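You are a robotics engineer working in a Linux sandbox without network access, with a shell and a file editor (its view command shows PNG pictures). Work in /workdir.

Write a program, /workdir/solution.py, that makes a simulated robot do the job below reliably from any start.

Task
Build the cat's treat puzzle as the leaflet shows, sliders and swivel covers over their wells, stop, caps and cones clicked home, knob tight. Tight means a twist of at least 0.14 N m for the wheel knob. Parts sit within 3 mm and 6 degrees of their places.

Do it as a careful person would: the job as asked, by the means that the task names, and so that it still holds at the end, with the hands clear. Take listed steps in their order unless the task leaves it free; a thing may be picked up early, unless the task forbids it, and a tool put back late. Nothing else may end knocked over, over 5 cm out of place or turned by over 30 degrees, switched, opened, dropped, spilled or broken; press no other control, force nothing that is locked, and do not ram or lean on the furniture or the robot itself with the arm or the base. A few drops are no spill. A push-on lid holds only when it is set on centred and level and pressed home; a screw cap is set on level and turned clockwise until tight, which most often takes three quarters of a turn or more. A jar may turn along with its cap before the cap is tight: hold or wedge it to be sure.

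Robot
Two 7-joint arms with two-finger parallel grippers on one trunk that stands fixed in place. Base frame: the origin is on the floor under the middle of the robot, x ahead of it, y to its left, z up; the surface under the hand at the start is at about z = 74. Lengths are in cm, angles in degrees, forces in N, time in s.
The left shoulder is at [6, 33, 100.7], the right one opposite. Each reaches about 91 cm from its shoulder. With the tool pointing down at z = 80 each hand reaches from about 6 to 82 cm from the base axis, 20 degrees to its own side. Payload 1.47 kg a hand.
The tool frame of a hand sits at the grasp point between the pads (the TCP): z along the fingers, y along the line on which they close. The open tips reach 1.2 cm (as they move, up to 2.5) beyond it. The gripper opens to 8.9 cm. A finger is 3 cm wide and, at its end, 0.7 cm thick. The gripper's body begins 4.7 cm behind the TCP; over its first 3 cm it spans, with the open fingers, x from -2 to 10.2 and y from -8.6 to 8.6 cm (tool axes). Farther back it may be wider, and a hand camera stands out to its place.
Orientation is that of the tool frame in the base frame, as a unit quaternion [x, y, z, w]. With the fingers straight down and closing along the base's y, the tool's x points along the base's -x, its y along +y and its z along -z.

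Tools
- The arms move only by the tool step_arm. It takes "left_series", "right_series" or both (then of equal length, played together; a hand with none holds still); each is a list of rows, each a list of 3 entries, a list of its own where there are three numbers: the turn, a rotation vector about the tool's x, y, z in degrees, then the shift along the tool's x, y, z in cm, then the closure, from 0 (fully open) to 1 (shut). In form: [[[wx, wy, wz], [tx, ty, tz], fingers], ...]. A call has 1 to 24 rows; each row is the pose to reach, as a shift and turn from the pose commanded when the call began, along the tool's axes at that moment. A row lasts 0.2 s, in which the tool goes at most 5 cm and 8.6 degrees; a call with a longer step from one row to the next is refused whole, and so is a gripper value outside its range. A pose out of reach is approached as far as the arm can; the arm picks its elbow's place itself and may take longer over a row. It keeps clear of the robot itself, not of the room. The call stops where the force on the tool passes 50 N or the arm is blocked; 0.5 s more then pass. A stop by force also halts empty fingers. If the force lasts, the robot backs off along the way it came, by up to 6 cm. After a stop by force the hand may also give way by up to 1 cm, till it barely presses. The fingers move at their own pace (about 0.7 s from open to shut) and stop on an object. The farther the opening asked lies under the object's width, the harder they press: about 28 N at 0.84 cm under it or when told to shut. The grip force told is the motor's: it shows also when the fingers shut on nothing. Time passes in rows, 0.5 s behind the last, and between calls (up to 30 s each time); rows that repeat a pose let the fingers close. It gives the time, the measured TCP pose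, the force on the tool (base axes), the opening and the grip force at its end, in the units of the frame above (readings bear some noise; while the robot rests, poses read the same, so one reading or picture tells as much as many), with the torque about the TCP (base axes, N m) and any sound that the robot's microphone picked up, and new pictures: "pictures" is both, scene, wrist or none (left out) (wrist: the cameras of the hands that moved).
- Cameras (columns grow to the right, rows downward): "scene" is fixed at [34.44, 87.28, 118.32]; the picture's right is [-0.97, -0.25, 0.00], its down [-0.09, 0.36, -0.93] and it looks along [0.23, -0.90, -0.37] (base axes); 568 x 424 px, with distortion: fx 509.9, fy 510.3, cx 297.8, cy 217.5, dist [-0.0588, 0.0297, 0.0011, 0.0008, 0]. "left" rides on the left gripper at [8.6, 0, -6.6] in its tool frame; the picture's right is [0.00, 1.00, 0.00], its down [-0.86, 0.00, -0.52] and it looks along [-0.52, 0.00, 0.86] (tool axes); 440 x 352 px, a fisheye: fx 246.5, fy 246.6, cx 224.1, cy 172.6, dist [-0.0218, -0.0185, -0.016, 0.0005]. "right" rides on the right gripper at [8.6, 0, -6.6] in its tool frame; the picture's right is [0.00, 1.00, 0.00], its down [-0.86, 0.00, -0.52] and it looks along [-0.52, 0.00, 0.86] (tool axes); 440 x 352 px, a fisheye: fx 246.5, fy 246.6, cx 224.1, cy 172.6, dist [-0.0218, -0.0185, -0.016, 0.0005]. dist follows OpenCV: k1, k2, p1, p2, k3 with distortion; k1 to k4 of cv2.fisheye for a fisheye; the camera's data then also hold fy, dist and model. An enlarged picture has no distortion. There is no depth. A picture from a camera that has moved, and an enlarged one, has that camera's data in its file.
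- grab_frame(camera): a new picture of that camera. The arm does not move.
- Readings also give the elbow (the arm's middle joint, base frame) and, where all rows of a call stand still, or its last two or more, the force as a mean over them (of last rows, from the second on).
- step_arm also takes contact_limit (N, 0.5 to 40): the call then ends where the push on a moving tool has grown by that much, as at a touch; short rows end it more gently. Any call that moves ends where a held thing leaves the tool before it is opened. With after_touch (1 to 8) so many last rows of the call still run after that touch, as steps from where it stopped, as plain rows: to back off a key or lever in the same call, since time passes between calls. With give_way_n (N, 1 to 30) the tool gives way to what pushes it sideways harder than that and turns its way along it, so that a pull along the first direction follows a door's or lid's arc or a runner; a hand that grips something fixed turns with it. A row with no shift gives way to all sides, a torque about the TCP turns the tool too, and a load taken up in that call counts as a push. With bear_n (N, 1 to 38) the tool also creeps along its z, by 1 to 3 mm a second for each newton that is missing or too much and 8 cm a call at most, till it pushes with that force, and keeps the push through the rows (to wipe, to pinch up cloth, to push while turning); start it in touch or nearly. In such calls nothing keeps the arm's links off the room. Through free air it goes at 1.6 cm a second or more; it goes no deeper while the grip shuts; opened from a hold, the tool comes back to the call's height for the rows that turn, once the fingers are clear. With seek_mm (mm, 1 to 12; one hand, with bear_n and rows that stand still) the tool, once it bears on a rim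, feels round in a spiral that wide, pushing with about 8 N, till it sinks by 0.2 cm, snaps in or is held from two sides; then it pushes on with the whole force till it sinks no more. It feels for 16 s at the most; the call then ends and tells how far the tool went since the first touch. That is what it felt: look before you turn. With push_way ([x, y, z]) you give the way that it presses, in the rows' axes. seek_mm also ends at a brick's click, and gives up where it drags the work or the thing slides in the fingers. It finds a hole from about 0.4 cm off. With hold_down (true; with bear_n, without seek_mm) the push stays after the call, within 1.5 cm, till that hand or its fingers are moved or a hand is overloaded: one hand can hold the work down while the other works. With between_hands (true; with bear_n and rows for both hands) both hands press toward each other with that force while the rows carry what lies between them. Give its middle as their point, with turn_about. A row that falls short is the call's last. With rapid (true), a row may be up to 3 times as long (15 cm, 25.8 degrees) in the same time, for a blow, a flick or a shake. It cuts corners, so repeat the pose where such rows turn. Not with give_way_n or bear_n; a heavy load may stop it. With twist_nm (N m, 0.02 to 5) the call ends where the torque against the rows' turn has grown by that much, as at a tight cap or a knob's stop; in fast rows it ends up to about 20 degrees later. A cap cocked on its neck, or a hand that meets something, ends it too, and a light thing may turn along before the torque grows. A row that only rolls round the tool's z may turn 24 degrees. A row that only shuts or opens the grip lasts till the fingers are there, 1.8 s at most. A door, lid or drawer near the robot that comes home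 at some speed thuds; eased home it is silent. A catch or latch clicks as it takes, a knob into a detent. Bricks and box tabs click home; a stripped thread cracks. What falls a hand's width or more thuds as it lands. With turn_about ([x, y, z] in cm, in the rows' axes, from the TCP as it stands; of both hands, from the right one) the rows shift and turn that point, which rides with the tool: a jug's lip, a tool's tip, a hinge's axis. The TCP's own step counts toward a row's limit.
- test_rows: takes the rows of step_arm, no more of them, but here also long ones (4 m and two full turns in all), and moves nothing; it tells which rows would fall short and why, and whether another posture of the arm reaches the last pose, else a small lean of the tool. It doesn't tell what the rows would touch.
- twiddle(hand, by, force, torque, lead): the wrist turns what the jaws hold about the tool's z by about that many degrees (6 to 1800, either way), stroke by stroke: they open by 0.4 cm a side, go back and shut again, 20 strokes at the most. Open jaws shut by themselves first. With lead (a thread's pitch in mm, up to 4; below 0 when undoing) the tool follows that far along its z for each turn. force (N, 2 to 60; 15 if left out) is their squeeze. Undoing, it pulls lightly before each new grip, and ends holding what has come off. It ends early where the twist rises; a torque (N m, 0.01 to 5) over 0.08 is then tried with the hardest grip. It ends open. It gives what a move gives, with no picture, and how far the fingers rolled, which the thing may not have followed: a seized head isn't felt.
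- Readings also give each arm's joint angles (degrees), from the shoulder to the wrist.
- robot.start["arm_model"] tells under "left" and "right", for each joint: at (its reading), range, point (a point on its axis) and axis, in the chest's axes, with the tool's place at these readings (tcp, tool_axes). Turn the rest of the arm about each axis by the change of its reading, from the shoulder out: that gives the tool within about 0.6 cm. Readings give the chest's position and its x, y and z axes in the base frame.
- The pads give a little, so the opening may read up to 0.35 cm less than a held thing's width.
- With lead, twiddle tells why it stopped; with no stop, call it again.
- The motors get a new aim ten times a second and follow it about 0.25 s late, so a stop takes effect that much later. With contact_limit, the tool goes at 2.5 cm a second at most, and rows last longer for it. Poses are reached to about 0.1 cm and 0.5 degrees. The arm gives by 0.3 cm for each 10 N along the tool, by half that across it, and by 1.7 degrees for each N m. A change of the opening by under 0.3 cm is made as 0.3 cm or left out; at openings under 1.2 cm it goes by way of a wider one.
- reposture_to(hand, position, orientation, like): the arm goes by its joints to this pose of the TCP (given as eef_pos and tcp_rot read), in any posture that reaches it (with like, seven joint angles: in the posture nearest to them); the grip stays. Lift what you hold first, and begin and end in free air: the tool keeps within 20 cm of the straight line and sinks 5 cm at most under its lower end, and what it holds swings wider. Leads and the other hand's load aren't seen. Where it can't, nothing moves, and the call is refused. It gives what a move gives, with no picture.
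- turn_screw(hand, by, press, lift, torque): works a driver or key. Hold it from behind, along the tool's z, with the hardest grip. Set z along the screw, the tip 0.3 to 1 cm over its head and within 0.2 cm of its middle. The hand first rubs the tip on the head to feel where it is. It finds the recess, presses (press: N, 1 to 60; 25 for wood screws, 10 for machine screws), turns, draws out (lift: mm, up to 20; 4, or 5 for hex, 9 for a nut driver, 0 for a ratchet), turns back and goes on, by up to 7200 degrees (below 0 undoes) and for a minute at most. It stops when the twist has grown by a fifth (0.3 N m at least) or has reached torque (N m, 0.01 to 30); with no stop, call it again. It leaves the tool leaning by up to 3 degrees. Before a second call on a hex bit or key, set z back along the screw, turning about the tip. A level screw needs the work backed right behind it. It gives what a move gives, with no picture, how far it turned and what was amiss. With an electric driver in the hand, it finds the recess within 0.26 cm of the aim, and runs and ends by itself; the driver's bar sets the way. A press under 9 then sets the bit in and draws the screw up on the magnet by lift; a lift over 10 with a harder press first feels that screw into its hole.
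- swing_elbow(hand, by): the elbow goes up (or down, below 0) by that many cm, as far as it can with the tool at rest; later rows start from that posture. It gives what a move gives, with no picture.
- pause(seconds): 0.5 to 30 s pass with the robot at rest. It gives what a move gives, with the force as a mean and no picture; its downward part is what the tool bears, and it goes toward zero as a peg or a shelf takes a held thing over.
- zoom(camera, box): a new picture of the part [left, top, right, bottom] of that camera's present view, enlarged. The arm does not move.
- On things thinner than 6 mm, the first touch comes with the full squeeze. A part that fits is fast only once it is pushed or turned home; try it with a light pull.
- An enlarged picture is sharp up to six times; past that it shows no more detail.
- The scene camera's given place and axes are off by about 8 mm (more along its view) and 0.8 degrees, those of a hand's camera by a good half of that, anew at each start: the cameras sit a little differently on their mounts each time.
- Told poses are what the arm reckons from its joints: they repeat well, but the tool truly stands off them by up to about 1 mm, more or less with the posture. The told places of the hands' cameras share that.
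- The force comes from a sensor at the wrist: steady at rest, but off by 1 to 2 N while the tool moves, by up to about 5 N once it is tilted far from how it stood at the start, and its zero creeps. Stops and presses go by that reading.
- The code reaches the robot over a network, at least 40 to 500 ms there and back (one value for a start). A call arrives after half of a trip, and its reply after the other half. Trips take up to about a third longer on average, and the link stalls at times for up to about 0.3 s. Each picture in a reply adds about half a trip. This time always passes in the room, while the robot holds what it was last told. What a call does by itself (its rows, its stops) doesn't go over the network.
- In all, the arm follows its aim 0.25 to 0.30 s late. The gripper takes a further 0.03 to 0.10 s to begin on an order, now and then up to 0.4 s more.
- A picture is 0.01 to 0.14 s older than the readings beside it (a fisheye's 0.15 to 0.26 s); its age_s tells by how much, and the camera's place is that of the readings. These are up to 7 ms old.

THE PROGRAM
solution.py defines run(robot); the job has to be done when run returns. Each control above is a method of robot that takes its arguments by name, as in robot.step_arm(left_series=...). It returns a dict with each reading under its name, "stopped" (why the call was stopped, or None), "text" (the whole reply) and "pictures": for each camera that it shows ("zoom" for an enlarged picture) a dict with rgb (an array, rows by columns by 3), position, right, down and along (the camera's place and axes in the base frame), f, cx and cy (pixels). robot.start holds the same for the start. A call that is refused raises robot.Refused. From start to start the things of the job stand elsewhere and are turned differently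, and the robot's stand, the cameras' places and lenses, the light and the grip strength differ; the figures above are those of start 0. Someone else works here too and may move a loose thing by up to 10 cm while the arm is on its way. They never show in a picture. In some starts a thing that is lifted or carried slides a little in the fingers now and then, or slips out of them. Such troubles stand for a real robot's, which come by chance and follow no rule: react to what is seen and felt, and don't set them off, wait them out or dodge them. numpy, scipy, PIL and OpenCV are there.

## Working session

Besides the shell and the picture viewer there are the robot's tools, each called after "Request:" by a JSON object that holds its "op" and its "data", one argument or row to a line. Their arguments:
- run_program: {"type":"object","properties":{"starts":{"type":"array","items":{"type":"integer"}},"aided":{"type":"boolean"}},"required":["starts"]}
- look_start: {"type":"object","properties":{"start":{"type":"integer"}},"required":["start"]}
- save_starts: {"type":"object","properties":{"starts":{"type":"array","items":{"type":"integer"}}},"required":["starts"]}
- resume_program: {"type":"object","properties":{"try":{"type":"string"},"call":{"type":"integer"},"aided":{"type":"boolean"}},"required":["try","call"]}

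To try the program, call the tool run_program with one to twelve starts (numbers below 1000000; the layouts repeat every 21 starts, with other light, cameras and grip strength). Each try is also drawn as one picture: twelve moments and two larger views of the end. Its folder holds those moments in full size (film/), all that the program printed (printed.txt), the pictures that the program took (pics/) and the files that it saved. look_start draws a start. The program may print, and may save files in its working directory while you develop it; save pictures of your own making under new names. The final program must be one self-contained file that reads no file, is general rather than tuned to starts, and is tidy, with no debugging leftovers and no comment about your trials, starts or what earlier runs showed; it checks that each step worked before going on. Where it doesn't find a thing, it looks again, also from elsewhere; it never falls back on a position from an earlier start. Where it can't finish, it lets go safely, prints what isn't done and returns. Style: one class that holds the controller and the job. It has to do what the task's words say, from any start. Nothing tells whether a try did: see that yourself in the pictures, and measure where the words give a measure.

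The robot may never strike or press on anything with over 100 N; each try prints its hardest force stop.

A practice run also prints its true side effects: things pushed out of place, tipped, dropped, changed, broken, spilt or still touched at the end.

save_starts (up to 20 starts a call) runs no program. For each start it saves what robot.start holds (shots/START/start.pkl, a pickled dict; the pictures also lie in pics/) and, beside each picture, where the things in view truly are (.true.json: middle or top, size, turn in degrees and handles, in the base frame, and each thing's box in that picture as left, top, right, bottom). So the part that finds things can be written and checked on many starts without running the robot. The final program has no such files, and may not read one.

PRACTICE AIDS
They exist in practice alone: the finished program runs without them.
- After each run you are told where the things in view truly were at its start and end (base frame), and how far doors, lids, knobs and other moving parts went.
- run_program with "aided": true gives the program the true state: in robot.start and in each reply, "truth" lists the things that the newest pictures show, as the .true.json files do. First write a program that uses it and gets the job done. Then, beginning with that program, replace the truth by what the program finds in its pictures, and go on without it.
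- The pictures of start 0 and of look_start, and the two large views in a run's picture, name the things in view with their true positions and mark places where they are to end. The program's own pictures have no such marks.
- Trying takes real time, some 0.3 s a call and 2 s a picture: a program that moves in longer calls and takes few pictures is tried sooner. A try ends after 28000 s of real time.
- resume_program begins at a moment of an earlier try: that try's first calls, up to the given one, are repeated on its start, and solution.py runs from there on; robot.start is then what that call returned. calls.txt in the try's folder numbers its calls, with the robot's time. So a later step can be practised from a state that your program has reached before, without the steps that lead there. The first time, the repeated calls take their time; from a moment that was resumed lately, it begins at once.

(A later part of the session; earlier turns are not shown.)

```bash
cd /workdir; cat dev/find.py dev/plan.py
```

```text
# ---------------------------------------------------------------- finding things on the table

CELL = 0.4
GRID = np.stack(np.meshgrid(np.arange(16, 108, CELL), np.arange(-72, 80, CELL), indexing="ij"), -1)


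def look_up(chart, points):
    """A chart's values under the points; a chart covers GRID, in cells of any size."""
    size = np.array(chart.shape[:2])
    index = (((np.asarray(points)[..., :2] - GRID[0, 0]) / CELL + 0.5) * size / GRID.shape[:2]).astype(int).clip(0, size - 1)
    return chart[index[..., 0], index[..., 1]]


def disc(radius, cell=CELL):
    reach = int(np.ceil(radius / cell))
    return (np.hypot(*np.mgrid[-reach:reach + 1, -reach:reach + 1]) * cell <= radius).astype(np.uint8)


def silhouette(view, shape, pose):
    mask = np.zeros(view.size[::-1], np.uint8)
    for solid in shape.solids:
        cv2.fillConvexPoly(mask, cv2.convexHull(project(view, apply(pose, solid)).clip(-4000, 4000).astype(np.int32)), 1)
    return mask


def from_above(view, image, z):
    """The picture laid on the level plane at height z, and how well each cell is seen (0 to 1)."""
    points = np.dstack([GRID, np.full(GRID.shape[:2], z)])
    pixels = project(view, points)
    hand = cv2.dilate(silhouette(view, view.hand, view.tool), np.ones((21, 21), np.uint8))
    rays = view.camera[:3, 3] - points
    steepness = rays[..., 2] / norm(rays, axis=2)
    return sample(image, pixels), in_picture(view, pixels) * (sample(hand, pixels) == 0) * (steepness > 0.55) * steepness ** 2


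def find_board(views):
    """The board's pose, from the place and turn at which its edges match the views best."""
    field = weight = 0
    for view in views:
        lab, seen = from_above(view, view.lab, TABLE_Z + BOARD_HEIGHT + 0.3)
        field, weight = field + seen * edge_field(lab, view.grain), weight + seen
    size = [fft.next_fast_len(n) for n in GRID.shape[:2]]
    spectrum = fft.fft2((field / (weight + 0.2)).astype(np.complex64), size)
    level = BOARD.sharp & (np.abs(BOARD.tangents[:, 2]) < 0.1) & (BOARD.points[:, 2] > -0.1) & (BOARD.points[:, 2] < 1)
    level &= (BOARD.left[:, 2] > 0.9) | (BOARD.right[:, 2] > 0.9)
    guesses = []
    for yaw in range(0, 360, 3):
        points, tangents = (v[level] @ rot("z", yaw).T for v in (BOARD.points, BOARD.tangents))
        template = np.zeros(size, np.complex64)
        np.add.at(template, tuple(np.round(points[:, :2] / CELL).astype(int).T), (tangents[:, 0] - 1j * tangents[:, 1]) ** 2)
        scores = fft.ifft2(spectrum * fft.fft2(template).conj()).real[:GRID.shape[0], :GRID.shape[1]]
        scores = cv2.GaussianBlur(scores, (0, 0), 1)
        guesses.append((scores.max(), *GRID[np.unravel_index(scores.argmax(), scores.shape)], yaw))
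    _, x, y, yaw = max(guesses)
    return flat(x, y, TABLE_Z + BOARD_HEIGHT, yaw)


def table_colour(views):
    shots = [from_above(view, view.rgb, TABLE_Z) for view in views]
    colours = np.vstack([rgb[seen > 0] for rgb, seen in shots])
    return np.median(colours[colours[:, 0] > 1.35 * colours[:, 2]], axis=0)


def tint(rgb, table):
    """log(red / green), log(blue / green) and log(green) of colours, less those of the table."""
    logs = np.log((rgb + 0.02) / (table + 0.02))
    return logs[..., [0, 2, 1]] - logs[..., [1]] * [1, 1, 0]


def colour_of(tints):
    """The index of the nearest of the named colours."""
    return np.stack([norm(tints[..., :2] - colour, axis=-1) for colour in COLOURS.values()]).argmin(0)


def has_colour(own, ground, name):
    """Whether a tint is the named colour; glare and shade may have changed its strength, but not its hue."""
    seen, wanted = (complex(*np.subtract(colour, COLOURS["grey"])) for colour in (own[:2], COLOURS.get(name, (0, 0))))
    if name in ("grey", "black"):
        return abs(seen) < 0.4 and (name == "grey" or own[2] < ground[2] - 0.3)
    return abs(seen / wanted) > 0.35 and abs(np.angle(seen / wanted, deg=True)) < 28


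def table_charts(views, z, dimmest=-0.9):
    """The cells that some view shows as bare wood, and those that some view shows as white."""
    bare, pale = np.zeros((2, *GRID.shape[:2]), np.uint8)
    for view in views:
        rgb, seen = from_above(view, view.rgb, z)
        tints = tint(rgb, view.table)
        labels, brightness = colour_of(tints), tints[..., 2]
        bare |= cv2.morphologyEx(np.uint8((labels == 0) & (brightness > dimmest) & (seen > 0)), cv2.MORPH_OPEN, disc(0.6))
        pale |= (labels == 1) & (brightness > -0.5) & (seen > 0)
    _, patches, sizes, _ = cv2.connectedComponentsWithStats(bare)
    return np.uint8(patches == 1 + sizes[1:, cv2.CC_STAT_AREA].argmax()), pale


def filled(bare):
    """A chart of the bare table with the holes closed that small things leave in it."""
    return cv2.morphologyEx(np.pad(bare, 20), cv2.MORPH_CLOSE, disc(6))[20:-20, 20:-20]


def stranger_heights(bare, pale, known):
    """Safe heights for what is neither table nor kit: small things, white leaflets that lean back, and tall things."""
    inside = np.maximum.accumulate(bare, 0) & np.maximum.accumulate(bare, 1)
    strange = cv2.morphologyEx(inside & (1 - bare) & (1 - known), cv2.MORPH_OPEN, disc(0.8))
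    _, patches, sizes, _ = cv2.connectedComponentsWithStats(strange)
    large = np.uint8(strange & (sizes[patches, cv2.CC_STAT_AREA] * CELL ** 2 > 40))
    large = cv2.morphologyEx(large, cv2.MORPH_CLOSE, disc(2))
    white = cv2.blur(np.float32(pale & large), (15, 15)) > 0.5 * cv2.blur(np.float32(large), (15, 15))
    depth = np.zeros(bare.shape)
    for row in range(1, len(depth)):
        depth[row] = (depth[row - 1] + CELL) * large[row]
    heights = np.maximum(np.where(white, np.minimum(2.7 * depth, 30), 25.0 * large), 4.5 * (strange & (1 - large)))
    return np.float32(heights).repeat(2, 0).repeat(2, 1)


def spots(views, kinds, z):
    """For each kind, the places where a patch of its colour and size stands out, the likeliest first."""
    shares, weight = dict.fromkeys([*COLOURS, "black"], 0), 0.02
    for view in views:
        rgb, seen = from_above(view, view.rgb, z + 1)
        tints = tint(rgb, view.table)
        labels, level = colour_of(tints), np.uint8((tints[..., 2] * 50 + 180).clip(0, 255))
        coolness = np.uint8(((tints[..., 1] - tints[..., 0]) * 100 + 100).clip(0, 255))
        masks = {name: labels == index for index, name in enumerate(COLOURS)}
        masks["grey"] = masks["grey"] * ((np.float32(coolness) - cv2.medianBlur(coolness, 37)) / 8).clip(0, 1)
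        masks["black"] = (labels <= 1) * ((cv2.medianBlur(level, 15) - np.float32(level)) / 20 - 0.5).clip(0, 1)
        for name, mask in masks.items():
            shares[name] += seen * mask
        weight += seen
    found = []
    for kind in kinds:
        inner, gap, outer = disc(kind.patch), disc(kind.shape.radius + 0.5), disc(kind.shape.radius + 2)
        inside, near, far = (cv2.filter2D(shares[kind.colour] / weight, -1, k.astype(float)) for k in (inner, gap, outer))
        contrast = cv2.GaussianBlur(inside / inner.sum() - 1.5 * (far - near) / (outer.sum() - gap.sum()), (0, 0), 1.5)
        peaks = (contrast == cv2.dilate(contrast, disc(kind.patch + 1))) & (contrast > 0.12)
        found.append(np.insert(GRID[peaks][np.argsort(-contrast[peaks])], 2, z + 1, axis=1))
    return found


def colour_match(view, kind, pose, blockers=()):
    """How well the part's outline holds one patch of the part's colour (0 to 1)."""
    inside = silhouette(view, kind.shape, pose)
    reach = 2 * int(0.8 * pixels_per_cm(view, pose[:3, 3])) + 1
    near = cv2.dilate(inside, np.ones((reach, reach), np.uint8))
    for shape, where in [(view.hand, view.tool), *blockers]:
        near &= 1 - silhouette(view, shape, where)
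    tints, whole, inside = tint(view.rgb[near > 0], view.table), inside.sum(), inside[near > 0] > 0
    if min(inside.sum(), (~inside).sum()) < 10 or inside.sum() < 0.3 * whole:
        return 0.0
    own, ground = np.median(tints[inside], axis=0), np.median(tints[~inside], axis=0)
    if not has_colour(own, ground, kind.colour):
        return 0.0
    scale = [1, 1, 1 if kind.colour == "black" else 0.2]
    patch = norm((tints - own) * scale, axis=1) < norm((tints - ground) * scale, axis=1)
    return (patch & inside).sum() / (patch | inside).sum()


def refit(view, shape, pose, sigma, turns, axes=np.eye(3), blockers=(), enough=0.88):
    """Fit a shape from where it is expected; if its edges are not all there, also from these turns and from shifted places."""
    best = fit([view], shape, pose, sigma, axes=axes, blockers=blockers)
    for turn in [] if best.share > enough else [(0, 0, 0), *turns]:
        start = nudged(pose, np.r_[0, 0, 0, np.radians(turn)], axes)
        _, start = best_shift(view, shape, start, 2.5 * max(sigma[:3]), blockers, keep_height=sigma[2] < 0.5 * sigma[0])
        result = fit([view], shape, start, sigma, axes=axes, blockers=blockers)
        best = result if result.share > best.share + 0.03 else best
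    return best


def examine(view, kind, point, ground, rests, blockers=()):
    """The pose of a part that shows near a point and has one of the resting poses on the height `ground`, with a score from 0 to 1."""
    eye, guesses = view.camera[:3, 3], []
    for rest in rests:
        x, y, _ = eye + (point - eye) * (ground + apply(rest, kind.shape.centre)[2] - eye[2]) / (point[2] - eye[2])
        for yaw in np.arange(0, max(kind.period, 1) if is_upright(rest) else 360, 12):
            guesses.append(best_shift(view, kind.shape, flat(x, y, ground, yaw) @ rest, 1.5, blockers))
    sigma = (0.4, 0.4, 0.08, 0.5, 0.5, 15)
    results = [fit([view], kind.shape, pose, sigma, (0.5, *FINE), blockers=blockers) for _, pose in sorted(guesses, key=lambda guess: -guess[0])[:4]]
    best = max(results, key=lambda result: result.share * (0.1 + colour_match(view, kind, result.pose, blockers)))
    best = refit(view, kind.shape, best.pose, sigma, [(0, 0, -6), (0, 0, 6)], blockers=blockers)
    score = np.sqrt(best.share * colour_match(view, kind, best.pose, blockers)) * (best.seen > 8)
    return Record(kind=kind, pose=best.pose, score=score, views=[])


def colour_patch(view, kind, point, alike):
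    """The largest patch of a part's colour round a point, and the pixels in front of the things that are `alike` in colour."""
    free, unclear = 1 - silhouette(view, view.hand, view.tool), np.zeros(view.size[::-1], np.uint8)
    for shape, pose in alike:
        unclear |= silhouette(view, shape, pose)
    margin = disc(0.15 * pixels_per_cm(view, point), 1)
    free, unclear = cv2.erode(free, margin), free & cv2.dilate(unclear, margin)
    near = cv2.circle(0 * free, np.int32(project(view, point)).tolist(), int((kind.shape.radius + 3) * pixels_per_cm(view, point)), 1, -1)
    tints = tint(view.rgb, view.table)
    if kind.colour == "black":
        own = (colour_of(tints) <= 1) & (tints[..., 2] < np.median(tints[near > 0, 2]) - 0.6)
    else:
        own = colour_of(tints) == list(COLOURS).index(kind.colour)
    _, patches, sizes, _ = cv2.connectedComponentsWithStats(cv2.medianBlur(near & free & own & ~unclear, 3))
    return np.uint8(patches == 1 + np.r_[sizes[1:, cv2.CC_STAT_AREA], 0].argmax()), unclear


def triangulate(views, pixels, near):
    return least_squares(lambda p: np.concatenate([p - near, *(project(view, p) - pixel for view, pixel in zip(views, pixels))]), near).x


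def examine_tumbled(views, kind, point, alike, hints):
    """Poses in which a part may lie, any way round, near a point, from its colour and edges in several views, with scores from 0 to 1."""
    shape, patches = kind.shape, [colour_patch(view, kind, point, alike) for view in views]
    shown = [patch.sum() > 30 for patch, _ in patches]
    if all(shown):
        point = triangulate(views, [np.argwhere(patch).mean(0)[::-1] for patch, _ in patches], point)
    elif not (alike or any(shown)):
        return []

    def overlap(pose, unknown):
        """How well the outline holds the patches, in the best view above all; where colour tells nothing, it counts as `unknown`."""
        outlines = [silhouette(view, shape, pose) for view in views]
        shares = [(cv2.countNonZero(outline & patch) + unknown * cv2.countNonZero(outline & unclear)) / (1 + cv2.countNonZero(outline | patch))
                  for outline, (patch, unclear) in zip(outlines, patches)]
        return (max(shares) + np.mean(shares)) / 2

    def shifted(pose):
        scores, poses = zip(*[best_shift(view, shape, pose, 2.5) for view in views])
        pixels = [project(view, moved[:3, 3]) for view, moved in zip(views, poses)]
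        pose = rigid(triangulate(views, pixels, pose[:3, 3]), pose[:3, :3])
        return np.mean(scores) * overlap(pose, 0.8), pose

    turns = [rot("ZXZ", (yaw, tilt, spin)) for tilt, spin in product(range(0, 91 if kind.hole else 181, 15), range(0, max(kind.period, 1), 20))
             for yaw in np.linspace(0, 360, 1 + int(22 * np.sin(np.radians(tilt))), endpoint=False)]
    guesses = sorted((rigid(point - turn @ shape.points.mean(0), turn) for turn in turns), key=lambda pose: tilt_of(pose) / 2000 - overlap(pose, 0.8))
    guesses = hints + guesses[:10] + [pose for _, pose in sorted(map(shifted, guesses[:90]), key=lambda guess: -guess[0])[:14]]
    results = [fit(views, shape, pose, (0.6, 0.6, 0.6, 15, 15, 15), COARSE[2:]) for pose in guesses]
    scores = np.array([np.sqrt(result.share * overlap(result.pose, result.share)) for result in results])
    found = np.array([result.share * result.seen + 1 for result in results])
    scores *= (found / found[scores > 0.8 * scores.max() - 1e-6].max()).clip(0, 1) ** 0.3  # a plain back side explains fewer edges
    return [Record(kind=kind, pose=result.pose @ flat(0, 0, 0, 0 if kind.period else -spin_of(result.pose)), score=score)
            for result, score in zip(results, scores)]


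def nearest_views(views, point):
    """The views that show a point, the nearest first."""
    showing = [view for view in views if not blocked(view, point[None], grow=0.3)[0]]
    return sorted(showing, key=lambda view: norm(view.camera[:3, 3] - point))


def shows_hole(view, kind, pose):
    """Whether the upper end of a standing drum is darker within the radius of its hole than round it."""
    radii = 0.7 * kind.hole, (kind.hole + kind.widths[0] / 2) / 2
    inner, outer = (sample(view.rgb, project(view, apply(pose, circle(0, 0, kind.height, radius)))[None])[0].sum(1) for radius in radii)
    return np.median(inner / (outer + 0.01)) < 0.7


def sight_board(view, board, depths):
    """The board as one view shows it, when the camera may be off along its view by any of `depths`."""
    guesses = sorted((best_shift(view, BOARD, raised(board, depth), 2.0) for depth in depths), key=lambda guess: -guess[0])
    poses = [fit([view], BOARD, pose, (2, 2, 2, 0.2, 0.2, 3), (0.45, 0.3, 0.2)).pose for _, pose in guesses[:2]]
    return max((fit([view], BOARD, pose, (2, 2, 2, 3, 3, 3)) for pose in poses), key=lambda result: result.share)


def solve_mount(views, board, board_z):
    """The camera's true place on the tool, from views of the board: (mount, board's pose, number of views that agree)."""
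    arm_play = np.diag(np.r_[[0.04] * 3, np.radians([0.1] * 3)] ** 2)
    mount, agreeing = np.eye(4), 0
    for depths in (np.arange(-2.4, 2.5, 0.6), (-0.4, 0, 0.4), (0,)):
        seen = [(view.tool, sight_board(remounted(view, mount), board, depths)) for view in views]
        seen = [(tool, result.pose, np.linalg.cholesky(inv(inv(result.firmness + np.eye(6)) + arm_play)).T)
                for tool, result in seen if result.share > 0.4 and result.seen > 300]
        if not seen:
            break

        def unpack(x):
            return nudged(rigid(CAMERA), x[:6]) @ rigid(-CAMERA), nudged(board, np.r_[x[6:9], 0, 0, x[9]])

        def errors(x):
            change, pose = unpack(x)
            misses = [weight @ difference(tool @ change @ inv(tool) @ shown, pose) for tool, shown, weight in seen]
            return np.concatenate([*misses, x[:3] / 0.8, x[3:6] / 0.015, [(pose[2, 3] - board_z) / 0.02]])

        result = least_squares(errors, least_squares(errors, np.zeros(10), loss="soft_l1").x, loss="cauchy", f_scale=2)
        change, board = unpack(result.x)
        mount, agreeing = change @ mount, (norm(result.fun[:6 * len(seen)].reshape(-1, 6), axis=1) < 5).sum()
    return mount, board, agreeing


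# ---------------------------------------------------------------- room and reach

FINE_CELL, FINE_SIZE = CELL / 2, 2 * np.array(GRID.shape[:2])
WRIST_BACK, WRIST_OFFSET, UPPER_ARM, FOREARM, ARM_LENGTH = 24.7, 7.6, 29.8, 35.1, 63.7
APPROACH_GAP, RELEASE_GAP = 1.4, 0.8
MARGINS = (1.3, 0.85, 0.45, 0.0)  # round the hand's body; the smaller ones serve only where there is no more room
HEAD_DOWN = 179.9  # a hair short of half a turn, so that the pose still tells its spin


def paint(chart, shape, pose):
    """Raise a fine chart of heights to the tops of a shape's solids."""
    for solid in shape.solids:
        points = apply(pose, solid)
        corners = ((points[:, :2] - GRID[0, 0] + CELL / 2) / FINE_CELL - 0.5)[:, ::-1]
        mask = cv2.fillConvexPoly(np.zeros(chart.shape, np.uint8), cv2.convexHull(np.int32(corners * 16)), 1, shift=4)
        chart[mask > 0] = chart[mask > 0].clip(points[:, 2].max(), None)
    return chart


def make_room(heights, margin):
    """Charts of heights with margins for the fingers, for the hand's body and for the wrist."""
    coarse = cv2.dilate(heights, np.ones((2, 2), np.uint8))[1::2, 1::2]
    return Record(heights=heights, near=cv2.dilate(heights, disc(0.25, FINE_CELL)),
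                  far=cv2.dilate(coarse, disc(margin)), wide=cv2.dilate(coarse, disc(6)))


def surface(xs, ys, zs, step):
    """Points on the faces of a box."""
    axes = [np.linspace(low, high, 1 + int(np.ceil(abs(high - low) / step))) for low, high in (xs, ys, zs)]
    points = box(*axes)
    return points[((points == points.min(0)) | (points == points.max(0))).any(1)]


@lru_cache(maxsize=None)
def hand_points(gap):
    """Points on the fingers and points on the rest of the hand."""
    tip, half = tip_depth(gap), gap / 2
    fingers = np.vstack([surface((-1.5, 1.5), (half, half + 0.73), (tip - 2.4, tip), 0.6),
                         surface((-0.9, 0.9), (half + 1.0, half + 1.38), (tip - 2.4, tip - 1.17), 0.6),
                         surface((-1.6, 1.6), (half, half + 2.0), (tip - 4.4, tip - 3.0), 0.8)])
    links = surface((-1.9, 1.9), (half + 0.5, half + 4.2), (-6.5, tip - 5.4), 1.3)
    body = [surface((-3.8, 3.8), (-5.5, 5.5), (-16, -5.2), 1.6), surface((6.5, 10.2), (-3, 3), (-11, -4.7), 1.3),
            surface((-6.3, -3.8), (-3, 3), (-13.5, -9.5), 2), links, links * [1, -1, 1]]
    return np.vstack([fingers, fingers * [1, -1, 1]]), np.vstack(body)


def wrist_of(tools, shoulder):
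    """Where the arm's wrist joint lies: it is set off from the tool's axis toward the arm."""
    axis = tools[..., :3, 2]
    behind = tools[..., :3, 3] - WRIST_BACK * axis
    inward = (shoulder - behind) * [1, 1, 0]
    inward = inward - axis * (inward * axis).sum(-1, keepdims=True)
    return behind + WRIST_OFFSET * inward / (norm(inward, axis=-1, keepdims=True) + 1e-9)


def stretch_of(tool, shoulder):
    return norm(wrist_of(tool, shoulder) - shoulder)


def clearance(room, tool, gap, shoulder):
    """How far the hand could sink before it comes too near to anything."""
    fingers, body = (apply(tool, points) for points in hand_points(round(gap, 1)))
    wrist = wrist_of(tool, shoulder)
    return min((fingers[:, 2] - look_up(room.near, fingers)).min() - 0.08, (body[:, 2] - look_up(room.far, body)).min() - 0.7,
               wrist[2] - look_up(room.wide, wrist) - 7)


def strain(tools, shoulder):
    """How awkward tool poses are for the arm; infinite where it does not get there."""
    wrist = wrist_of(tools, shoulder)
    reach = wrist - shoulder
    stretch = norm(reach, axis=-1)
    at_wrist = np.arccos(((stretch ** 2 + FOREARM ** 2 - UPPER_ARM ** 2) / (2 * stretch * FOREARM)).clip(-1, 1))
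    forearm = np.degrees(np.arcsin(reach[..., 2] / stretch) - at_wrist) + 77
    out = tools[..., :3, 3] - shoulder
    bearing = np.arctan2(out[..., 1], out[..., 0])
    twist = np.abs(wrap(np.degrees(np.arctan2(tools[..., 1, 1], tools[..., 0, 1]) - bearing) + 90))
    lean = np.degrees(np.arccos(-tools[..., 2, 2].clip(-1, 1)))
    outward = tools[..., 0, 2] * np.cos(bearing) + tools[..., 1, 2] * np.sin(bearing)
    cost = (twist / 100) ** 2 + lean / 15 + (stretch - 59).clip(0) ** 2 / 8 + (30 - stretch).clip(0) / 5
    bend = forearm - np.degrees(np.arctan2(outward, -tools[..., 2, 2]))
    cost += ((28 - bend).clip(0) / 10) ** 2 + ((15 - bend).clip(0) / 3) ** 2 + (bend - 85).clip(0) / 10 + np.sin(np.radians(lean)) - outward
    cost += (np.abs(wrist[..., 1]) - 50).clip(0) / 2 + (-np.degrees(bearing) * np.sign(shoulder[1]) - 55).clip(0) / 2
    return np.where((stretch < ARM_LENGTH) & (stretch > 20) & (twist < 140), cost, np.inf)


def tip_pose(point, heading, pitch, gap, inset=0.375):
    """The tool's pose with the lowest edge of its finger tips at the point's height, and the tips over the point."""
    turn = hand_turn(heading, pitch)
    along = (inset - 1.5) * np.clip(pitch / 45, -1, 1)
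    rise = (1.5 - abs(along)) * abs(np.sin(np.radians(pitch)))
    return rigid(point + UP * rise - turn @ [along, 0, tip_depth(gap)], turn)


def middle_of(part):
    return apply(part.pose, part.kind.shape.centre)


def settled(kind, pose, spin=0):
    """The pose on a level ground, over the origin, in which a part would be put down with the same side up; head down, it takes any spin."""
    tilt = tilt_of(pose)
    if tilt < (38 if kind.wall else 75):
        return resting(kind.shape, 0)
    if tilt > (142 if kind.wall else 160):
        return resting(kind.shape, HEAD_DOWN, spin)
    return resting(kind.shape, 90 if kind.wall else tilt, 90 * round(spin_of(pose) / 90) if kind.period else spin_of(pose))


def righted(kind, rest):
    """A resting pose tipped back toward upright, by a quarter turn at most."""
    return resting(kind.shape, max(0, tilt_of(rest) - 90), spin_of(rest))


def pad_overlap(kind, hold, width):
    """Over what length the pads bear on a drum's wall."""
    along = apply(inv(hold), np.linspace((0, 0, 0), (0, 0, kind.wall), 30))
    return kind.wall * np.mean((np.abs(along[:, 0]) < 1.5) & (np.abs(along[:, 2] - tip_depth(width) + 1.5) < 1.5))


def holds(kind, pose, end, cramped):
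    """Ways to hold a part that is to rest as in `end` afterwards; where it is `cramped`, also higher up.

    Each has the tool's pose in the part's frame, the width between the fingers, a cost, and the height
    from which the part has to fall at the end because the finger tips stand out under it.
    """
    rest, up = settled(kind, pose, spin_of(end)), end[2, :3]
    waist = apply(rest, UP * max(kind.wall, 0.6) / 2)
    if is_upright(rest):
        low, high = kind.floor, (kind.wall or kind.height) - 0.7
        turns = range(0, 360, 90 if len(kind.widths) > 1 else 6 if cramped else 15)
        ways = [(turn, kind.widths[turn // 90 % len(kind.widths)], waist[:2]) for turn in turns]
    else:
        low, high = 0.2, waist[2] - 0.3
        ways = [(turn, np.ptp(apply(rest, kind.shape.corners)[:, 0]), (0, waist[1])) for turn in (90, 270)]
    result = []
    if rest[2, :3] @ up > 0.78:
        if kind.wall and abs(up[2]) < 0.5:
            ways += [(turn, kind.height, (0, 0)) for turn in (0, 180)]
        stances = [(pitch, 0) for pitch in range(0, 51, 10)] + list(product((0, 10, 30, 40) if cramped else (0, 10), (-0.95, 0.95)))
        for (heading, width, place), (pitch, aside), height in product(ways, stances, np.linspace(low, high, 3 if cramped else 1)):
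            tool = tip_pose(np.r_[place, height] + rot("z", heading)[:, 0] * aside, heading, pitch, width)
            result.append(Record(tool=inv(rest) @ tool, width=width, cost=5 * abs(aside) + 2 * (height - low), fall=0))
        return result
    for (heading, width, place), pitch in product(ways, (-35, -30, 55, 60)):
        tool = inv(rest) @ tip_pose(np.r_[place, low], heading, pitch, width)
        spare = (apply(tool, box((-1.5, 1.5), (0,), (tip_depth(width),))) @ up).min() - (kind.shape.corners @ up).min() - 0.15
        spare = spare if kind.wall else min(spare, 0)
        tries = [Record(tool=rigid(-up * (spare + fall)) @ tool, width=width, cost=3 * fall, fall=fall) for fall in (0, 0.2, 0.4, 0.6)]
        result += [hold for hold in tries if tool[:3, 2] @ up < -0.4 and (not kind.wall or pad_overlap(kind, hold.tool, width) > 0.42)][:1]
    return result
```

```bash
cd /workdir; sed -n 1,470p dev/job.py
```

```text
class PuzzleBuilder:
    """The controller and the job. A step that meets with trouble raises RuntimeError and is begun anew."""

    def __init__(self, robot):
        self.robot = robot
        self.state = dict(robot.start)
        self.closure = {hand: 0.0 for hand in HANDS}
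        self.shoulder = {hand: np.array(self.state["chest position"]) + robot.start["arm_model"][hand]["point"][1] for hand in HANDS}
        self.mount = {hand: np.eye(4) for hand in HANDS}
        self.lens = {hand: make_view(robot.start["pictures"][hand], self.tool(hand), FULL_GAP, np.eye(4)) for hand in HANDS}
        self.wood = {hand: table_colour([self.lens[hand]]) for hand in HANDS}
        self.table_z = TABLE_Z
        self.board = None  # its pose
        self.bare = None  # chart of the table top
        self.strangers = None  # chart of the heights of all that is not part of the kit
        self.loose = []  # parts with their poses in the base frame
        self.fitted = []  # parts with their poses on the board
        self.held = None  # the part in a hand, with its pose in the tool's frame
        self.missing = None  # a part that is not where it was last known to be
        self.ghosts = []  # supposed parts that a close look did not bear out
        self.aim = None  # the hand at work and the pose that it last made for
        self.bad_aims = []  # those of this step that led to trouble
        self.clicked = False

    # ------------------------------------------------------------ moving

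    def call(self, name, **arguments):
        reply = getattr(self.robot, name)(**arguments)
        self.state.update(reply)
        self.clicked |= any("snap" in line or "click" in line for line in reply["text"].splitlines() if "heard" in line)
        return reply

    def force(self, hand):
        return np.array(self.state[hand + "_contact_force"])

    def torque(self, hand, point):
        """The torque on the tool about a point (N m)."""
        return self.state[hand + "_torque"] + np.cross(self.tool(hand)[:3, 3] - point, self.force(hand)) / 100

    def tool(self, hand):
        return rigid(self.state[hand + "_eef_pos"], Rotation.from_quat(self.state[hand + "_tcp_rot"]).as_matrix())

    def gap(self, hand):
        return float(np.clip(self.state[hand + "_finger_gap"], 0, FULL_GAP))

    def nearest_hand(self, point):
        return min(HANDS, key=lambda hand: norm(point - self.shoulder[hand]))

    def bearing(self, hand, point):
        return azimuth(np.asarray(point)[:2] - self.shoulder[hand][:2])

    def between(self, hand, start, end, step=4.6, turn=8.0):
        """Evenly spaced poses up to `end`, turning the way round that keeps the wrist off its limit."""
        bearings = [self.bearing(hand, pose[:3, 3]) for pose in (start, end)]
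        headings = [bearing + wrap(heading_of(pose) - bearing) for bearing, pose in zip(bearings, (start, end))]
        first, last = (Rotation.from_matrix(rot("z", -heading) @ pose[:3, :3]) for heading, pose in zip(headings, (start, end)))
        lean, swing, shift = (first.inv() * last).as_rotvec(), headings[1] - headings[0], end[:3, 3] - start[:3, 3]
        count = max(1, int(np.ceil(max(norm(shift) / step, np.hypot(swing, np.degrees(norm(lean))) / turn))))
        return [rigid(start[:3, 3] + shift * t, rot("z", headings[0] + swing * t) @ (first * Rotation.from_rotvec(lean * t)).as_matrix())
                for t in np.arange(1, count + 1) / count]

    def rows(self, hand, origin, poses):
        steps = [inv(origin) @ pose for pose in poses]
        return [[Rotation.from_matrix(step[:3, :3]).as_rotvec(degrees=True).tolist(), step[:3, 3].tolist(), self.closure[hand]] for step in steps]

    def play(self, hand, poses, **options):
        """Go through the poses, one a row, until they end or something stops the arm; give why it stopped, if it did."""
        origin = self.tool(hand)
        for first in range(0, len(poses), 24):
            batch = poses[first:first + 24]
            stopped = self.call("step_arm", **{hand + "_series": self.rows(hand, origin, batch)}, **options)["stopped"]
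            if stopped:
                return stopped
            origin = batch[-1]
        return None

    def path(self, hand, targets, step=4.6, settle=1):
        poses = [pose for start, end in zip((self.tool(hand), *targets), targets) for pose in self.between(hand, start, end, step)]
        return poses + poses[-1:] * settle

    def move(self, hand, *targets, step=4.6, settle=1, **options):
        return self.play(hand, self.path(hand, targets, step, settle), **options)

    def sweep(self, hand, *targets, **options):
        """Make a long move in legs; an elbow that swings out sideways, toward the room, is brought up again after each."""
        poses, shoulder = self.path(hand, targets), self.shoulder[hand]
        while poses:
            leg = list(takewhile(lambda pose: pose[:3, 2] @ poses[0][:3, 2] > 0.95, poses))
            stopped, poses = self.move(hand, *leg, settle=0, **options), poses[len(leg):]
            if stopped:
                return stopped
            sideways = rot("z", self.bearing(hand, wrist_of(self.tool(hand), shoulder)))[:, 1]
            if abs((self.state[hand + "_elbow"] - shoulder) @ sideways) > 10:
                self.call("swing_elbow", hand=hand, by=20)
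        return None

    def shift(self, hand, way, **options):
        return self.move(hand, rigid(way) @ self.tool(hand), settle=0, **options)

    def swing(self, hand, point, degrees, way, **options):
        """Turn the tool about the upright line through a point while it shifts."""
        count = 1 + int(max(abs(degrees) / 7.5, norm(way) / 0.5))
        return self.play(hand, [rigid(way * t) @ swung(self.tool(hand), point, degrees * t) for t in np.arange(1, count + 1) / count], **options)

    def set_gap(self, hand, gap, rows=3):
        self.closure[hand] = float(np.clip(1 - gap / FULL_GAP, 0, 1))
        if rows:
            self.play(hand, [self.tool(hand)] * rows)

    def headroom(self, hand, room, pose):
        """The hand's clearance at a pose, with the fingers as wide as they are or are about to be."""
        return clearance(room, pose, max(self.gap(hand), FULL_GAP * (1 - self.closure[hand])), self.shoulder[hand])

    def over_everything(self, hand, room, waypoints):
        """The way along the waypoints, lifted just enough to keep the hand and what it holds clear, and its greatest lift."""
        poses = waypoints[:1] + [pose for ends in zip(waypoints, waypoints[1:]) for pose in self.between(hand, *ends, 1.5, 4)]
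        lifts = np.array([-self.headroom(hand, room, pose) for pose in poses]).clip(0)
        if self.held:
            points = np.array([apply(pose @ self.held.pose, self.held.kind.shape.points[::3]) for pose in poses])
            lifts = np.maximum(lifts, (look_up(room.near, points) - points[..., 2]).max(1))
        apart = np.abs(np.subtract.outer(*[np.arange(len(poses))] * 2))
        lifts = (lifts - 1.2 * (apart - 1).clip(0)).max(1)
        kept = sorted({*range(0, len(poses), 2), len(poses) - 1})
        return [raised(poses[i], lifts[i]) for i in kept if i or lifts[0] > 0], lifts.max()

    def cross_to(self, hand, target):
        """Go to a pose over everything in the way, round what is tall, and feeling the way where it is narrow; tell whether the tool got there."""
        start, shoulder = self.tool(hand), self.shoulder[hand]
        for margin in (*MARGINS, MARGINS[0]):
            room = self.room(margin=margin)
            if all(self.headroom(hand, room, raised(pose, 3)) > 0 for pose in (start, target)):
                break
        room.near = np.maximum(room.far + 0.9, self.table_z + 3.2)
        worst = max(self.between(hand, start, target), key=lambda pose: strain(pose, shoulder))
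        plumb = rigid(worst[:3, 3], hand_turn(heading_of(worst), 0))  # turning with leaning fingers can flip the wrist over
        via = [plumb] * int(strain(worst, shoulder) > 4 + max(strain(pose, shoulder) for pose in (start, plumb, target)))
        way, lift = self.over_everything(hand, room, [start, *via, target])
        if lift > 8:
            inner = [rigid((shoulder - pose[:3, 3]) * [0.2, 0.2, 0]) @ pose for pose in (start, target)]
            detour, lower_lift = self.over_everything(hand, room, [start, *inner, target])
            way = detour if lower_lift < lift - 2 else way
        stopped = self.sweep(hand, *way, target, **({"contact_limit": 7} if margin < MARGINS[0] else {}))
        if stopped:
            raise RuntimeError(f"the {hand} arm was {stopped}")
        return norm(self.tool(hand)[:3, 3] - target[:3, 3]) < 0.5 and angle_between(self.tool(hand), target) < 2

    def travel(self, hand, target):
        """Go to a pose with the other arm parked; an arm that has wound itself up starts afresh from its own parking place."""
        self.aim = Record(hand=hand, tool=target)
        self.park(HANDS[hand == "left"])
        _, _, upper_roll, _, fore_roll, wrist_bend, _ = self.state[hand + "_joint angles"]
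        if not self.held and (wrist_bend < 5 or abs(fore_roll) > 75 or abs(upper_roll) > 70):
            self.park(hand)
        if not self.cross_to(hand, target) or not self.held and self.state[hand + "_joint angles"][5] < -10:
            self.park(hand)
            if not self.cross_to(hand, target):
                raise RuntimeError(f"the {hand} arm does not get there")

    def park(self, hand):
        """Bring a hand high up to its own side, with the elbow up."""
        tool, spot = self.tool(hand), rigid((36, 40 * SIDE[hand], self.table_z + 34), hand_turn(0, 0))
        if norm(tool[:3, 3] - spot[:3, 3]) < 1:
            return
        if self.strangers is not None:
            inward = (self.shoulder[hand] - tool[:3, 3]) * [1, 1, 0]
            pull = inward * max(0, 1 - 60 / norm(inward))
            clear = raised(tool, max(0, self.table_z + 13 - tool[2, 3]))
            self.sweep(hand, clear, rigid(pull + UP * max(0, self.table_z + 24 - clear[2, 3])) @ clear, spot)
        for out, up, heading in product((0, 10), (0, 8), (0, 60, -60)):
            with suppress(self.robot.Refused):
                self.call("reposture_to", hand=hand, position=(spot[:3, 3] + (out, 0, up)).tolist(),
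                          orientation=Rotation.from_matrix(hand_turn(heading, 0)).as_quat().tolist(), like=[0, -10, 0, 125, 0, 60, 0])
                break
        if norm(self.tool(hand)[:3, 3] - spot[:3, 3]) > 1:
            self.move(hand, spot)

    # ------------------------------------------------------------ looking

    def view(self, hand, picture):
        tool = self.tool(hand)
        view = make_view({**picture, "position": apply(tool, CAMERA)}, tool, self.gap(hand), self.mount[hand])
        view.table = self.wood[hand]
        return view

    def wide_view(self, hand):
        return self.view(hand, self.call("grab_frame", camera=hand)["pictures"][hand])

    def close_view(self, hand, point, radius):
        """An enlarged picture of the ball of that radius round the point."""
        lens, tool = self.lens[hand], self.tool(hand)
        lens = remounted(Record(**{**vars(lens), "tool": tool, "told": tool @ inv(lens.tool) @ lens.told}), self.mount[hand])
        half = np.clip(radius * pixels_per_cm(lens, point), 37, 170)
        middle = project(lens, point).clip(half, lens.size - 1 - half)
        corners = [int(c) for c in np.r_[middle - half, middle + half]]
        return self.view(hand, self.call("zoom", camera=hand, box=corners)["pictures"]["zoom"])

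    def camera_pose(self, hand, point, twist, pitch):
        """The tool's pose that puts the camera at the point, or as near to it as the arm reaches."""
        point = np.array(point, float)
        inward = (self.shoulder[hand] - point) * [1, 1, 0]
        turn = hand_turn(self.bearing(hand, point) + twist, pitch)
        poses = [rigid(point + inward * share - turn @ CAMERA, turn) for share in np.arange(0, 0.5, 0.02)]
        return next((pose for pose in poses if stretch_of(pose, self.shoulder[hand]) < 61), poses[-1])

    def overview(self):
        """Views of the whole table from both hands."""
        views = {}
        for hand in HANDS:
            self.park(HANDS[hand == "left"])
            self.set_gap(hand, 0, rows=0)
            views[hand] = []
            stations = [(47, 34, 8), (60, 46, 25), (78, 31, 31), (70, 3, 25) if hand == "left" else (48, 4, 8)]
            for x, y, pitch in stations:
                tool = self.tool(hand)
                target = self.camera_pose(hand, (x, y * SIDE[hand], self.table_z + 39), 0, pitch)
                self.move(hand, raised(tool, max(0, self.table_z + 24 - tool[2, 3])), target, settle=2)
                views[hand].append(self.wide_view(hand))
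            self.wood[hand] = table_colour(views[hand])
            for view in views[hand]:
                view.table = self.wood[hand]
        return views

    def touch_table(self, hand):
        """Feel the table's height with the shut finger tips, at a bare place."""
        free = cv2.erode(self.bare, disc(5)) > 0
        x, y = GRID[free][norm(GRID[free] - (48, 26 * SIDE[hand]), axis=1).argmin()]
        over = tip_pose((x, y, self.table_z + 2), self.bearing(hand, (x, y)), 0, 0)
        self.move(hand, raised(over, 14), over)
        if self.move(hand, raised(over, -4), step=0.25, settle=0, contact_limit=3):
            height = self.tool(hand)[2, 3] - tip_depth(0)
        else:
            height = self.table_z
        self.move(hand, raised(over, 16))
        return height

    def calibrate(self, hand, views):
        """Find how the hand's camera sits on its mount, from views of the board at several angles."""
        board_z = self.touch_table(hand) + BOARD_HEIGHT
        for _ in range(3):
            for twist, pitch in ((-75, 25), (-20, 5), (20, 15), (75, 25)):
                self.move(hand, self.camera_pose(hand, self.board[:3, 3] + UP * 26, twist, pitch), settle=2)
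                views = views + [self.wide_view(hand)]
            mount, board, agreeing = solve_mount(views, self.board, board_z)
            if agreeing >= max(3, len(views) - 3):
                self.mount[hand], self.board = mount, board
                return board_z - BOARD_HEIGHT
            self.board, views = find_board(views[-2:]), []
        raise RuntimeError(f"the {hand} camera does not show the board well enough")

    def survey(self, sought=None):
        """Look over the whole table: the board, the loose parts and what else stands there."""
        views = self.overview()
        every = views["left"] + views["right"]
        self.board = raised(find_board(every), self.table_z - TABLE_Z)
        if self.strangers is None:
            self.bare, _ = table_charts(every, self.table_z)
            heights = []
            for hand in HANDS[::-1]:
                self.park(HANDS[hand == "left"])
                heights.append(self.calibrate(hand, views[hand]))
            self.table_z = np.mean(heights)
            every = [remounted(view, self.mount[hand]) for hand in HANDS for view in views[hand]]
        self.take_stock(every, sought)

    def under_board(self):
        return np.uint8(paint(np.zeros(FINE_SIZE), BOARD, self.board)[::2, ::2] > 0)

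    def take_stock(self, views, sought):
        """Chart the table anew; parts of the kind that is `sought` may have tumbled."""
        self.board = fit(views, BOARD, self.board, (1, 1, 0.02, 0.01, 0.01, 2), COARSE, blockers=self.blockers()).pose
        bare, pale = table_charts(views, self.table_z)
        self.bare = filled(bare | cv2.dilate(self.under_board(), disc(1.5)))
        found = spots(views, KINDS.values(), self.table_z)
        free = self.bare & (1 - self.under_board())
        self.loose = []
        candidates = [(kind, point) for kind, points in zip(KINDS.values(), found) for point in points[look_up(free, points) > 0][:kind.count + 3]]
        self.add_parts([examine(view, kind, point, self.table_z, kind.usual, [(BOARD, self.board), *self.blockers()])
                        for kind, point in candidates for view in nearest_views(views, point)[:2]])
        if sought:
            self.seek(views, sought, self.bare)
        self.strangers = self.table_z + stranger_heights(bare, pale, cv2.dilate(np.uint8(self.kit_heights()[::2, ::2] > 0), disc(2)))

    def is_possible(self, part, without=None):
        """Whether a part could rest so: on something, and not within the table, the board or a known part."""
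        points = apply(part.pose, part.kind.shape.points)
        over_board = (np.abs(apply(inv(self.board), points)[:, :2]) < np.subtract(BOARD_HALF, 0.3)).all(1)
        lowest = (points[:, 2] - self.table_z - BOARD_HEIGHT * over_board).min()
        rivals = [other for other in self.known_parts() if other is not without]
        if lowest < -0.5 or any(norm(middle_of(part) - middle_of(other)) < (1.7 if other.kind.colour == part.kind.colour else 1.2) for other in rivals):
            return False
        return lowest < 0.8 or (points[:, 2] - look_up(self.kit_heights(without), points)).min() < 0.8

    def make_out(self, kind, point, views, without=None):
        """A loose part near a point: resting on the table as the first view shows it, or else tumbled as all the views do."""
        best = examine(views[0], kind, point, self.table_z, kind.rests, [(BOARD, self.board), *self.blockers()])
        best.score *= self.is_possible(best, without)
        if best.score < 0.85 and len(views) > 1:
            alike = [(part.kind.shape, part.pose) for part in self.known_parts() if part.kind.colour == kind.colour and part is not without]
            others = examine_tumbled(views, kind, point, alike + [(BOARD, self.board)] * (kind.colour == "grey"), [without.pose] if without else [])
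            better = sorted((other for other in others if other.score > best.score + 0.03), key=lambda other: -other.score)
            best = next((other for other in better if self.is_possible(other, without)), best)
            best.pose = raised(best.pose, max(0, self.table_z - apply(best.pose, kind.shape.corners)[:, 2].min()))
        best.views = views[-2:]
        return best

    def known_parts(self):
        return self.loose + [Record(kind=part.kind, pose=self.board @ part.pose) for part in self.fitted]

    def add_parts(self, parts, enough=0.5):
        """Take the likeliest of the parts seen for real ones, as long as the kit has more of their kind."""
        for part in sorted(parts, key=lambda part: -part.score):
            doubts = sum(ghost.kind is part.kind and norm(middle_of(part) - middle_of(ghost)) < 1.7 for ghost in self.ghosts)
            if part.score > enough and self.is_short_of(part.kind) and self.is_possible(part) and doubts < 2:
                self.loose.append(part)

    def is_short_of(self, kind):
        return sum(part.kind is kind for part in self.loose + self.fitted) < kind.count

    def seek(self, views, kind, where, last=None):
        """Find the parts of a kind that are not accounted for, however they lie; one may be round where it was `last`."""
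        on_board = self.under_board()
        taken = [middle_of(part) for part in self.known_parts() if part.kind.colour == kind.colour]
        rounds = [[point for point in spots(views, [kind], ground)[0] if look_up(chart, point) and all(norm((point - other)[:2]) > 1.3 for other in taken)]
                  for ground, chart in ((self.table_z, where & (1 - on_board)), (self.board[2, 3], where & on_board))]
        rounds = [rounds[0][:kind.count + 3] + rounds[1][:kind.count + 3]]
        if last is not None:
            rounds.append([np.r_[last[:2], self.board[2, 3] + 1], *circle(*last[:2], self.board[2, 3] + 1, 6, 6)])
        for points in rounds:
            if self.is_short_of(kind):
                nearest = [(point, nearest_views(views, point)[:3]) for point in points]
                self.add_parts([self.make_out(kind, point, near[first:first + 2]) for point, near in nearest for first in range(len(near))], enough=0.62)

    def look_down(self, points, twists):
        """Wide views from high over the points."""
        hand, views = self.nearest_hand(np.mean(points, axis=0)), []
        self.set_gap(hand, 0, rows=0)
        for point, twist in zip(points, twists):
            pose = self.camera_pose(hand, (np.clip(point[0], 42, 72), point[1], self.table_z + 27), twist, np.clip(point[0] - 54, 20, 32))
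            self.travel(hand, raised(pose, max(0, 2 - self.headroom(hand, self.room(), pose))))
            views.append(self.wide_view(hand))
        return views

    def look_round(self, kind, point):
        """Look for a missing part near a point, from three sides, and chart the table round it anew if it is there."""
        views, count = self.look_down([point + (0, aside, 0) for aside in (-8, 0, 8)], (30, 0, -30)), len(self.loose)
        bare, _ = table_charts(views, self.table_z, dimmest=-1.5)
        self.seek(views, kind, (self.bare | filled(bare)) & (norm(GRID - point[:2], axis=2) < 25), last=point)
        for part in self.loose[count:]:
            distance = norm(GRID - middle_of(part)[:2], axis=2)
            free = (distance < 8) & (bare > 0) | (distance < kind.shape.radius + 1.5)
            self.strangers[free.repeat(2, 0).repeat(2, 1)] = self.table_z

    def look_over_board(self):
        """Find the board anew from above, and give the views of its two halves."""
        views = self.look_down([apply(self.board, (x, 0, 0)) for x in (-7, 7)], (0, 0))
        results = [fit(views, BOARD, guess, (1, 1, 0.02, 0.01, 0.01, 3), COARSE) for guess in (self.board, raised(find_board(views), self.table_z - TABLE_Z))]
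        best = max(results, key=lambda result: result.share * result.seen)
        if best.share > 0.35:
            self.board = best.pose
        else:
            self.survey()
        return views

    def blockers(self, hand=None, without=None):
        """The parts that may hide the board's edges."""
        parts = [(part.kind.shape, self.board @ part.pose) for part in self.fitted if part is not without]
        return parts + ([(self.held.kind.shape, self.held_pose())] if self.held and hand else [])

    def see_board(self, hand, *views):
        """Place the board anew, as it may have been pushed a little; the first view is a wide one."""
        def from_guess(guess):
            self.board = flat(*guess[:2, 3], self.table_z + BOARD_HEIGHT, azimuth(guess[:3, 0]))
            return fit(views, BOARD, self.board, (0.5, 0.5, 0.08, 0.1, 0.1, 2), blockers=self.blockers(hand))

        before = self.board
        best = from_guess(before)
        if best.share < 0.6:
            guesses = [best_shift(views[0], BOARD, before, 2.5, self.blockers(hand))[1], find_board(views[:1])]
            guesses = [fit(views[:1], BOARD, guess, (1, 1, 0.02, 0.01, 0.01, 3), COARSE).pose for guess in guesses]
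            best = max([best, *(from_guess(guess @ flat(0, aside, 0)) for guess in guesses for aside in (0, -0.5, 0.5))], key=lambda result: result.share)
        if best.share < 0.42 or norm((best.pose - before)[:2, 3]) > 3:
            self.board = before
            raise RuntimeError("the board is not where it was")
        self.board = best.pose

    def see_held(self, below=0.0):
        """Measure how the held part really sits in the fingers, from a close view that also shows what lies below it."""
        hand, shape, expected = self.held.hand, self.held.kind.shape, self.held_pose()
        view = self.close_view(hand, apply(expected, shape.centre) - UP * below / 2, shape.radius + 1.5)
        turns = [(0, 0, -6), (0, 0, 6), (0, -8, 0), (0, 8, 0)]
        best = refit(view, shape, expected, (0.3, 0.1, 0.2, 1, 3, 3), turns, view.tool[:3, :3], enough=0.8)
        if best.share < 0.35:
            raise RuntimeError(f"the {self.held.kind.name} does not sit in the fingers as it should")
        self.held.pose = inv(view.tool) @ best.pose
        return view

    # ------------------------------------------------------------ planning

    def kit_heights(self, without=None):
        heights = paint(np.zeros(FINE_SIZE, np.float32), BOARD, self.board)
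        for shape, pose in self.blockers(without=without) + [(part.kind.shape, part.pose) for part in self.loose if part is not without]:
            paint(heights, shape, pose)
        return heights

    def room(self, without=None, margin=MARGINS[0]):
        return make_room(np.maximum(self.strangers, self.kit_heights(without)), margin)

    def effort(self, hand, tools):
        """The arm's strain at tool poses, with a surcharge for a change of hands and near poses that led to trouble."""
        cost = strain(tools, self.shoulder[hand]) + 0.3 * bool(self.aim and self.aim.hand != hand)
        for aim in self.bad_aims:
            apart = norm((tools - aim.tool)[..., :2, 3], axis=-1) ** 2 / 60 + ((tools - aim.tool)[..., :3, :3] ** 2).sum((-1, -2)) / 0.3
            cost = cost + 4 * np.exp(-apart) * (aim.hand == hand)
        return cost

    def transfer(self, kind, pose, ends, room, cramped=False):
        """The easiest way for one hand to take a part from its pose to one of the ends (each a list of poses), or None."""
        ways, ends, play = holds(kind, pose, ends[0][0], cramped), np.array(ends), RELEASE_GAP if cramped else APPROACH_GAP
        if not ways:
            return None
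        tools = np.array([way.tool for way in ways])
        blind = {"slider": np.abs(tools[:, 0, 1]), "stop": np.abs(tools[:, 0, 1]), "cover": (1 - tools[:, 1, 0]) / 2}
        own = np.array([way.cost for way in ways]) + 0.8 * blind.get(kind.form, 0)
        costs = np.array([(self.effort(hand, pose @ tools) + own)[:, None] + 1.3 * self.effort(hand, ends @ tools[:, None, None]).max(2)
                          for hand in HANDS])
        can_take = {}
        for index in np.argsort(costs, axis=None)[:np.isfinite(costs).sum()]:
            side, number, end = np.unravel_index(index, costs.shape)
            way, shoulder = ways[number], self.shoulder[HANDS[side]]
            if (side, number) not in can_take:
                can_take[side, number] = clearance(room, pose @ way.tool, way.width + play, shoulder) > 0
            passed = (raised(place, way.fall) @ way.tool for place in ends[end])
            if can_take[side, number] and all(clearance(room, tool, way.width + RELEASE_GAP, shoulder) > 0 for tool in passed):
                return Record(cost=costs[side, number, end], hand=HANDS[side], hold=way.tool, width=way.width, play=play,
                              start=pose, end=raised(ends[end][0], way.fall), final=False)
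        return None

    def free_spots(self, room, *poses):
        """Bare places on the table, the handiest first for a part that comes from and goes to these poses."""
        free = (cv2.dilate(room.far, disc(3.5)) < self.table_z + 0.5) & (cv2.erode(self.bare, disc(5)) > 0)
        places = GRID[::10, ::10][free[::10, ::10]]
        cost = 0
        for pose in poses:
            efforts = []
            for shoulder in self.shoulder.values():
                out = norm(places - shoulder[:2], axis=1)
                efforts.append((out - 54).clip(0) / 2 + (42 - out).clip(0) / 2 + max(0, norm(pose[:2, 3] - shoulder[:2]) - 72))
            cost = cost + np.min(efforts, axis=0) + norm(places - pose[:2, 3], axis=1) / 10
        return [flat(x, y, self.table_z) for x, y in places[np.argsort(cost)]]

    def goals(self, step):
        """The poses in which a part may go in, each with those that it then passes."""
        passed = {"slider": [flat(BAY_X, TRACK_Y, 0), step.pose], "knob": [step.pose @ flat(0, 0, 0, turn) for turn in (0, -22, 22)]}
        return [[self.board @ pose @ flat(0, 0, 0, turn) for pose in passed.get(step.kind.form, [step.pose])]
                for turn in np.arange(0, 360, step.kind.period or 15)]

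    def route(self, part, step):
        """The next move for a part: to the board if a hand can, else to a place and pose from where it goes on."""
        kind, room, goals = part.kind, self.room(without=part), self.goals(step)
        direct = tilt_of(part.pose) < 8 and part.pose[2, 3] < self.table_z + 0.9 and self.transfer(kind, part.pose, goals, room)
        if direct:
            direct.final = True
            if direct.cost < 12:
                return direct

        def turned(spot, rest):
            return [[spot @ flat(0, 0, 0, turn) @ rest] for turn in range(0, 360, 15)]
```

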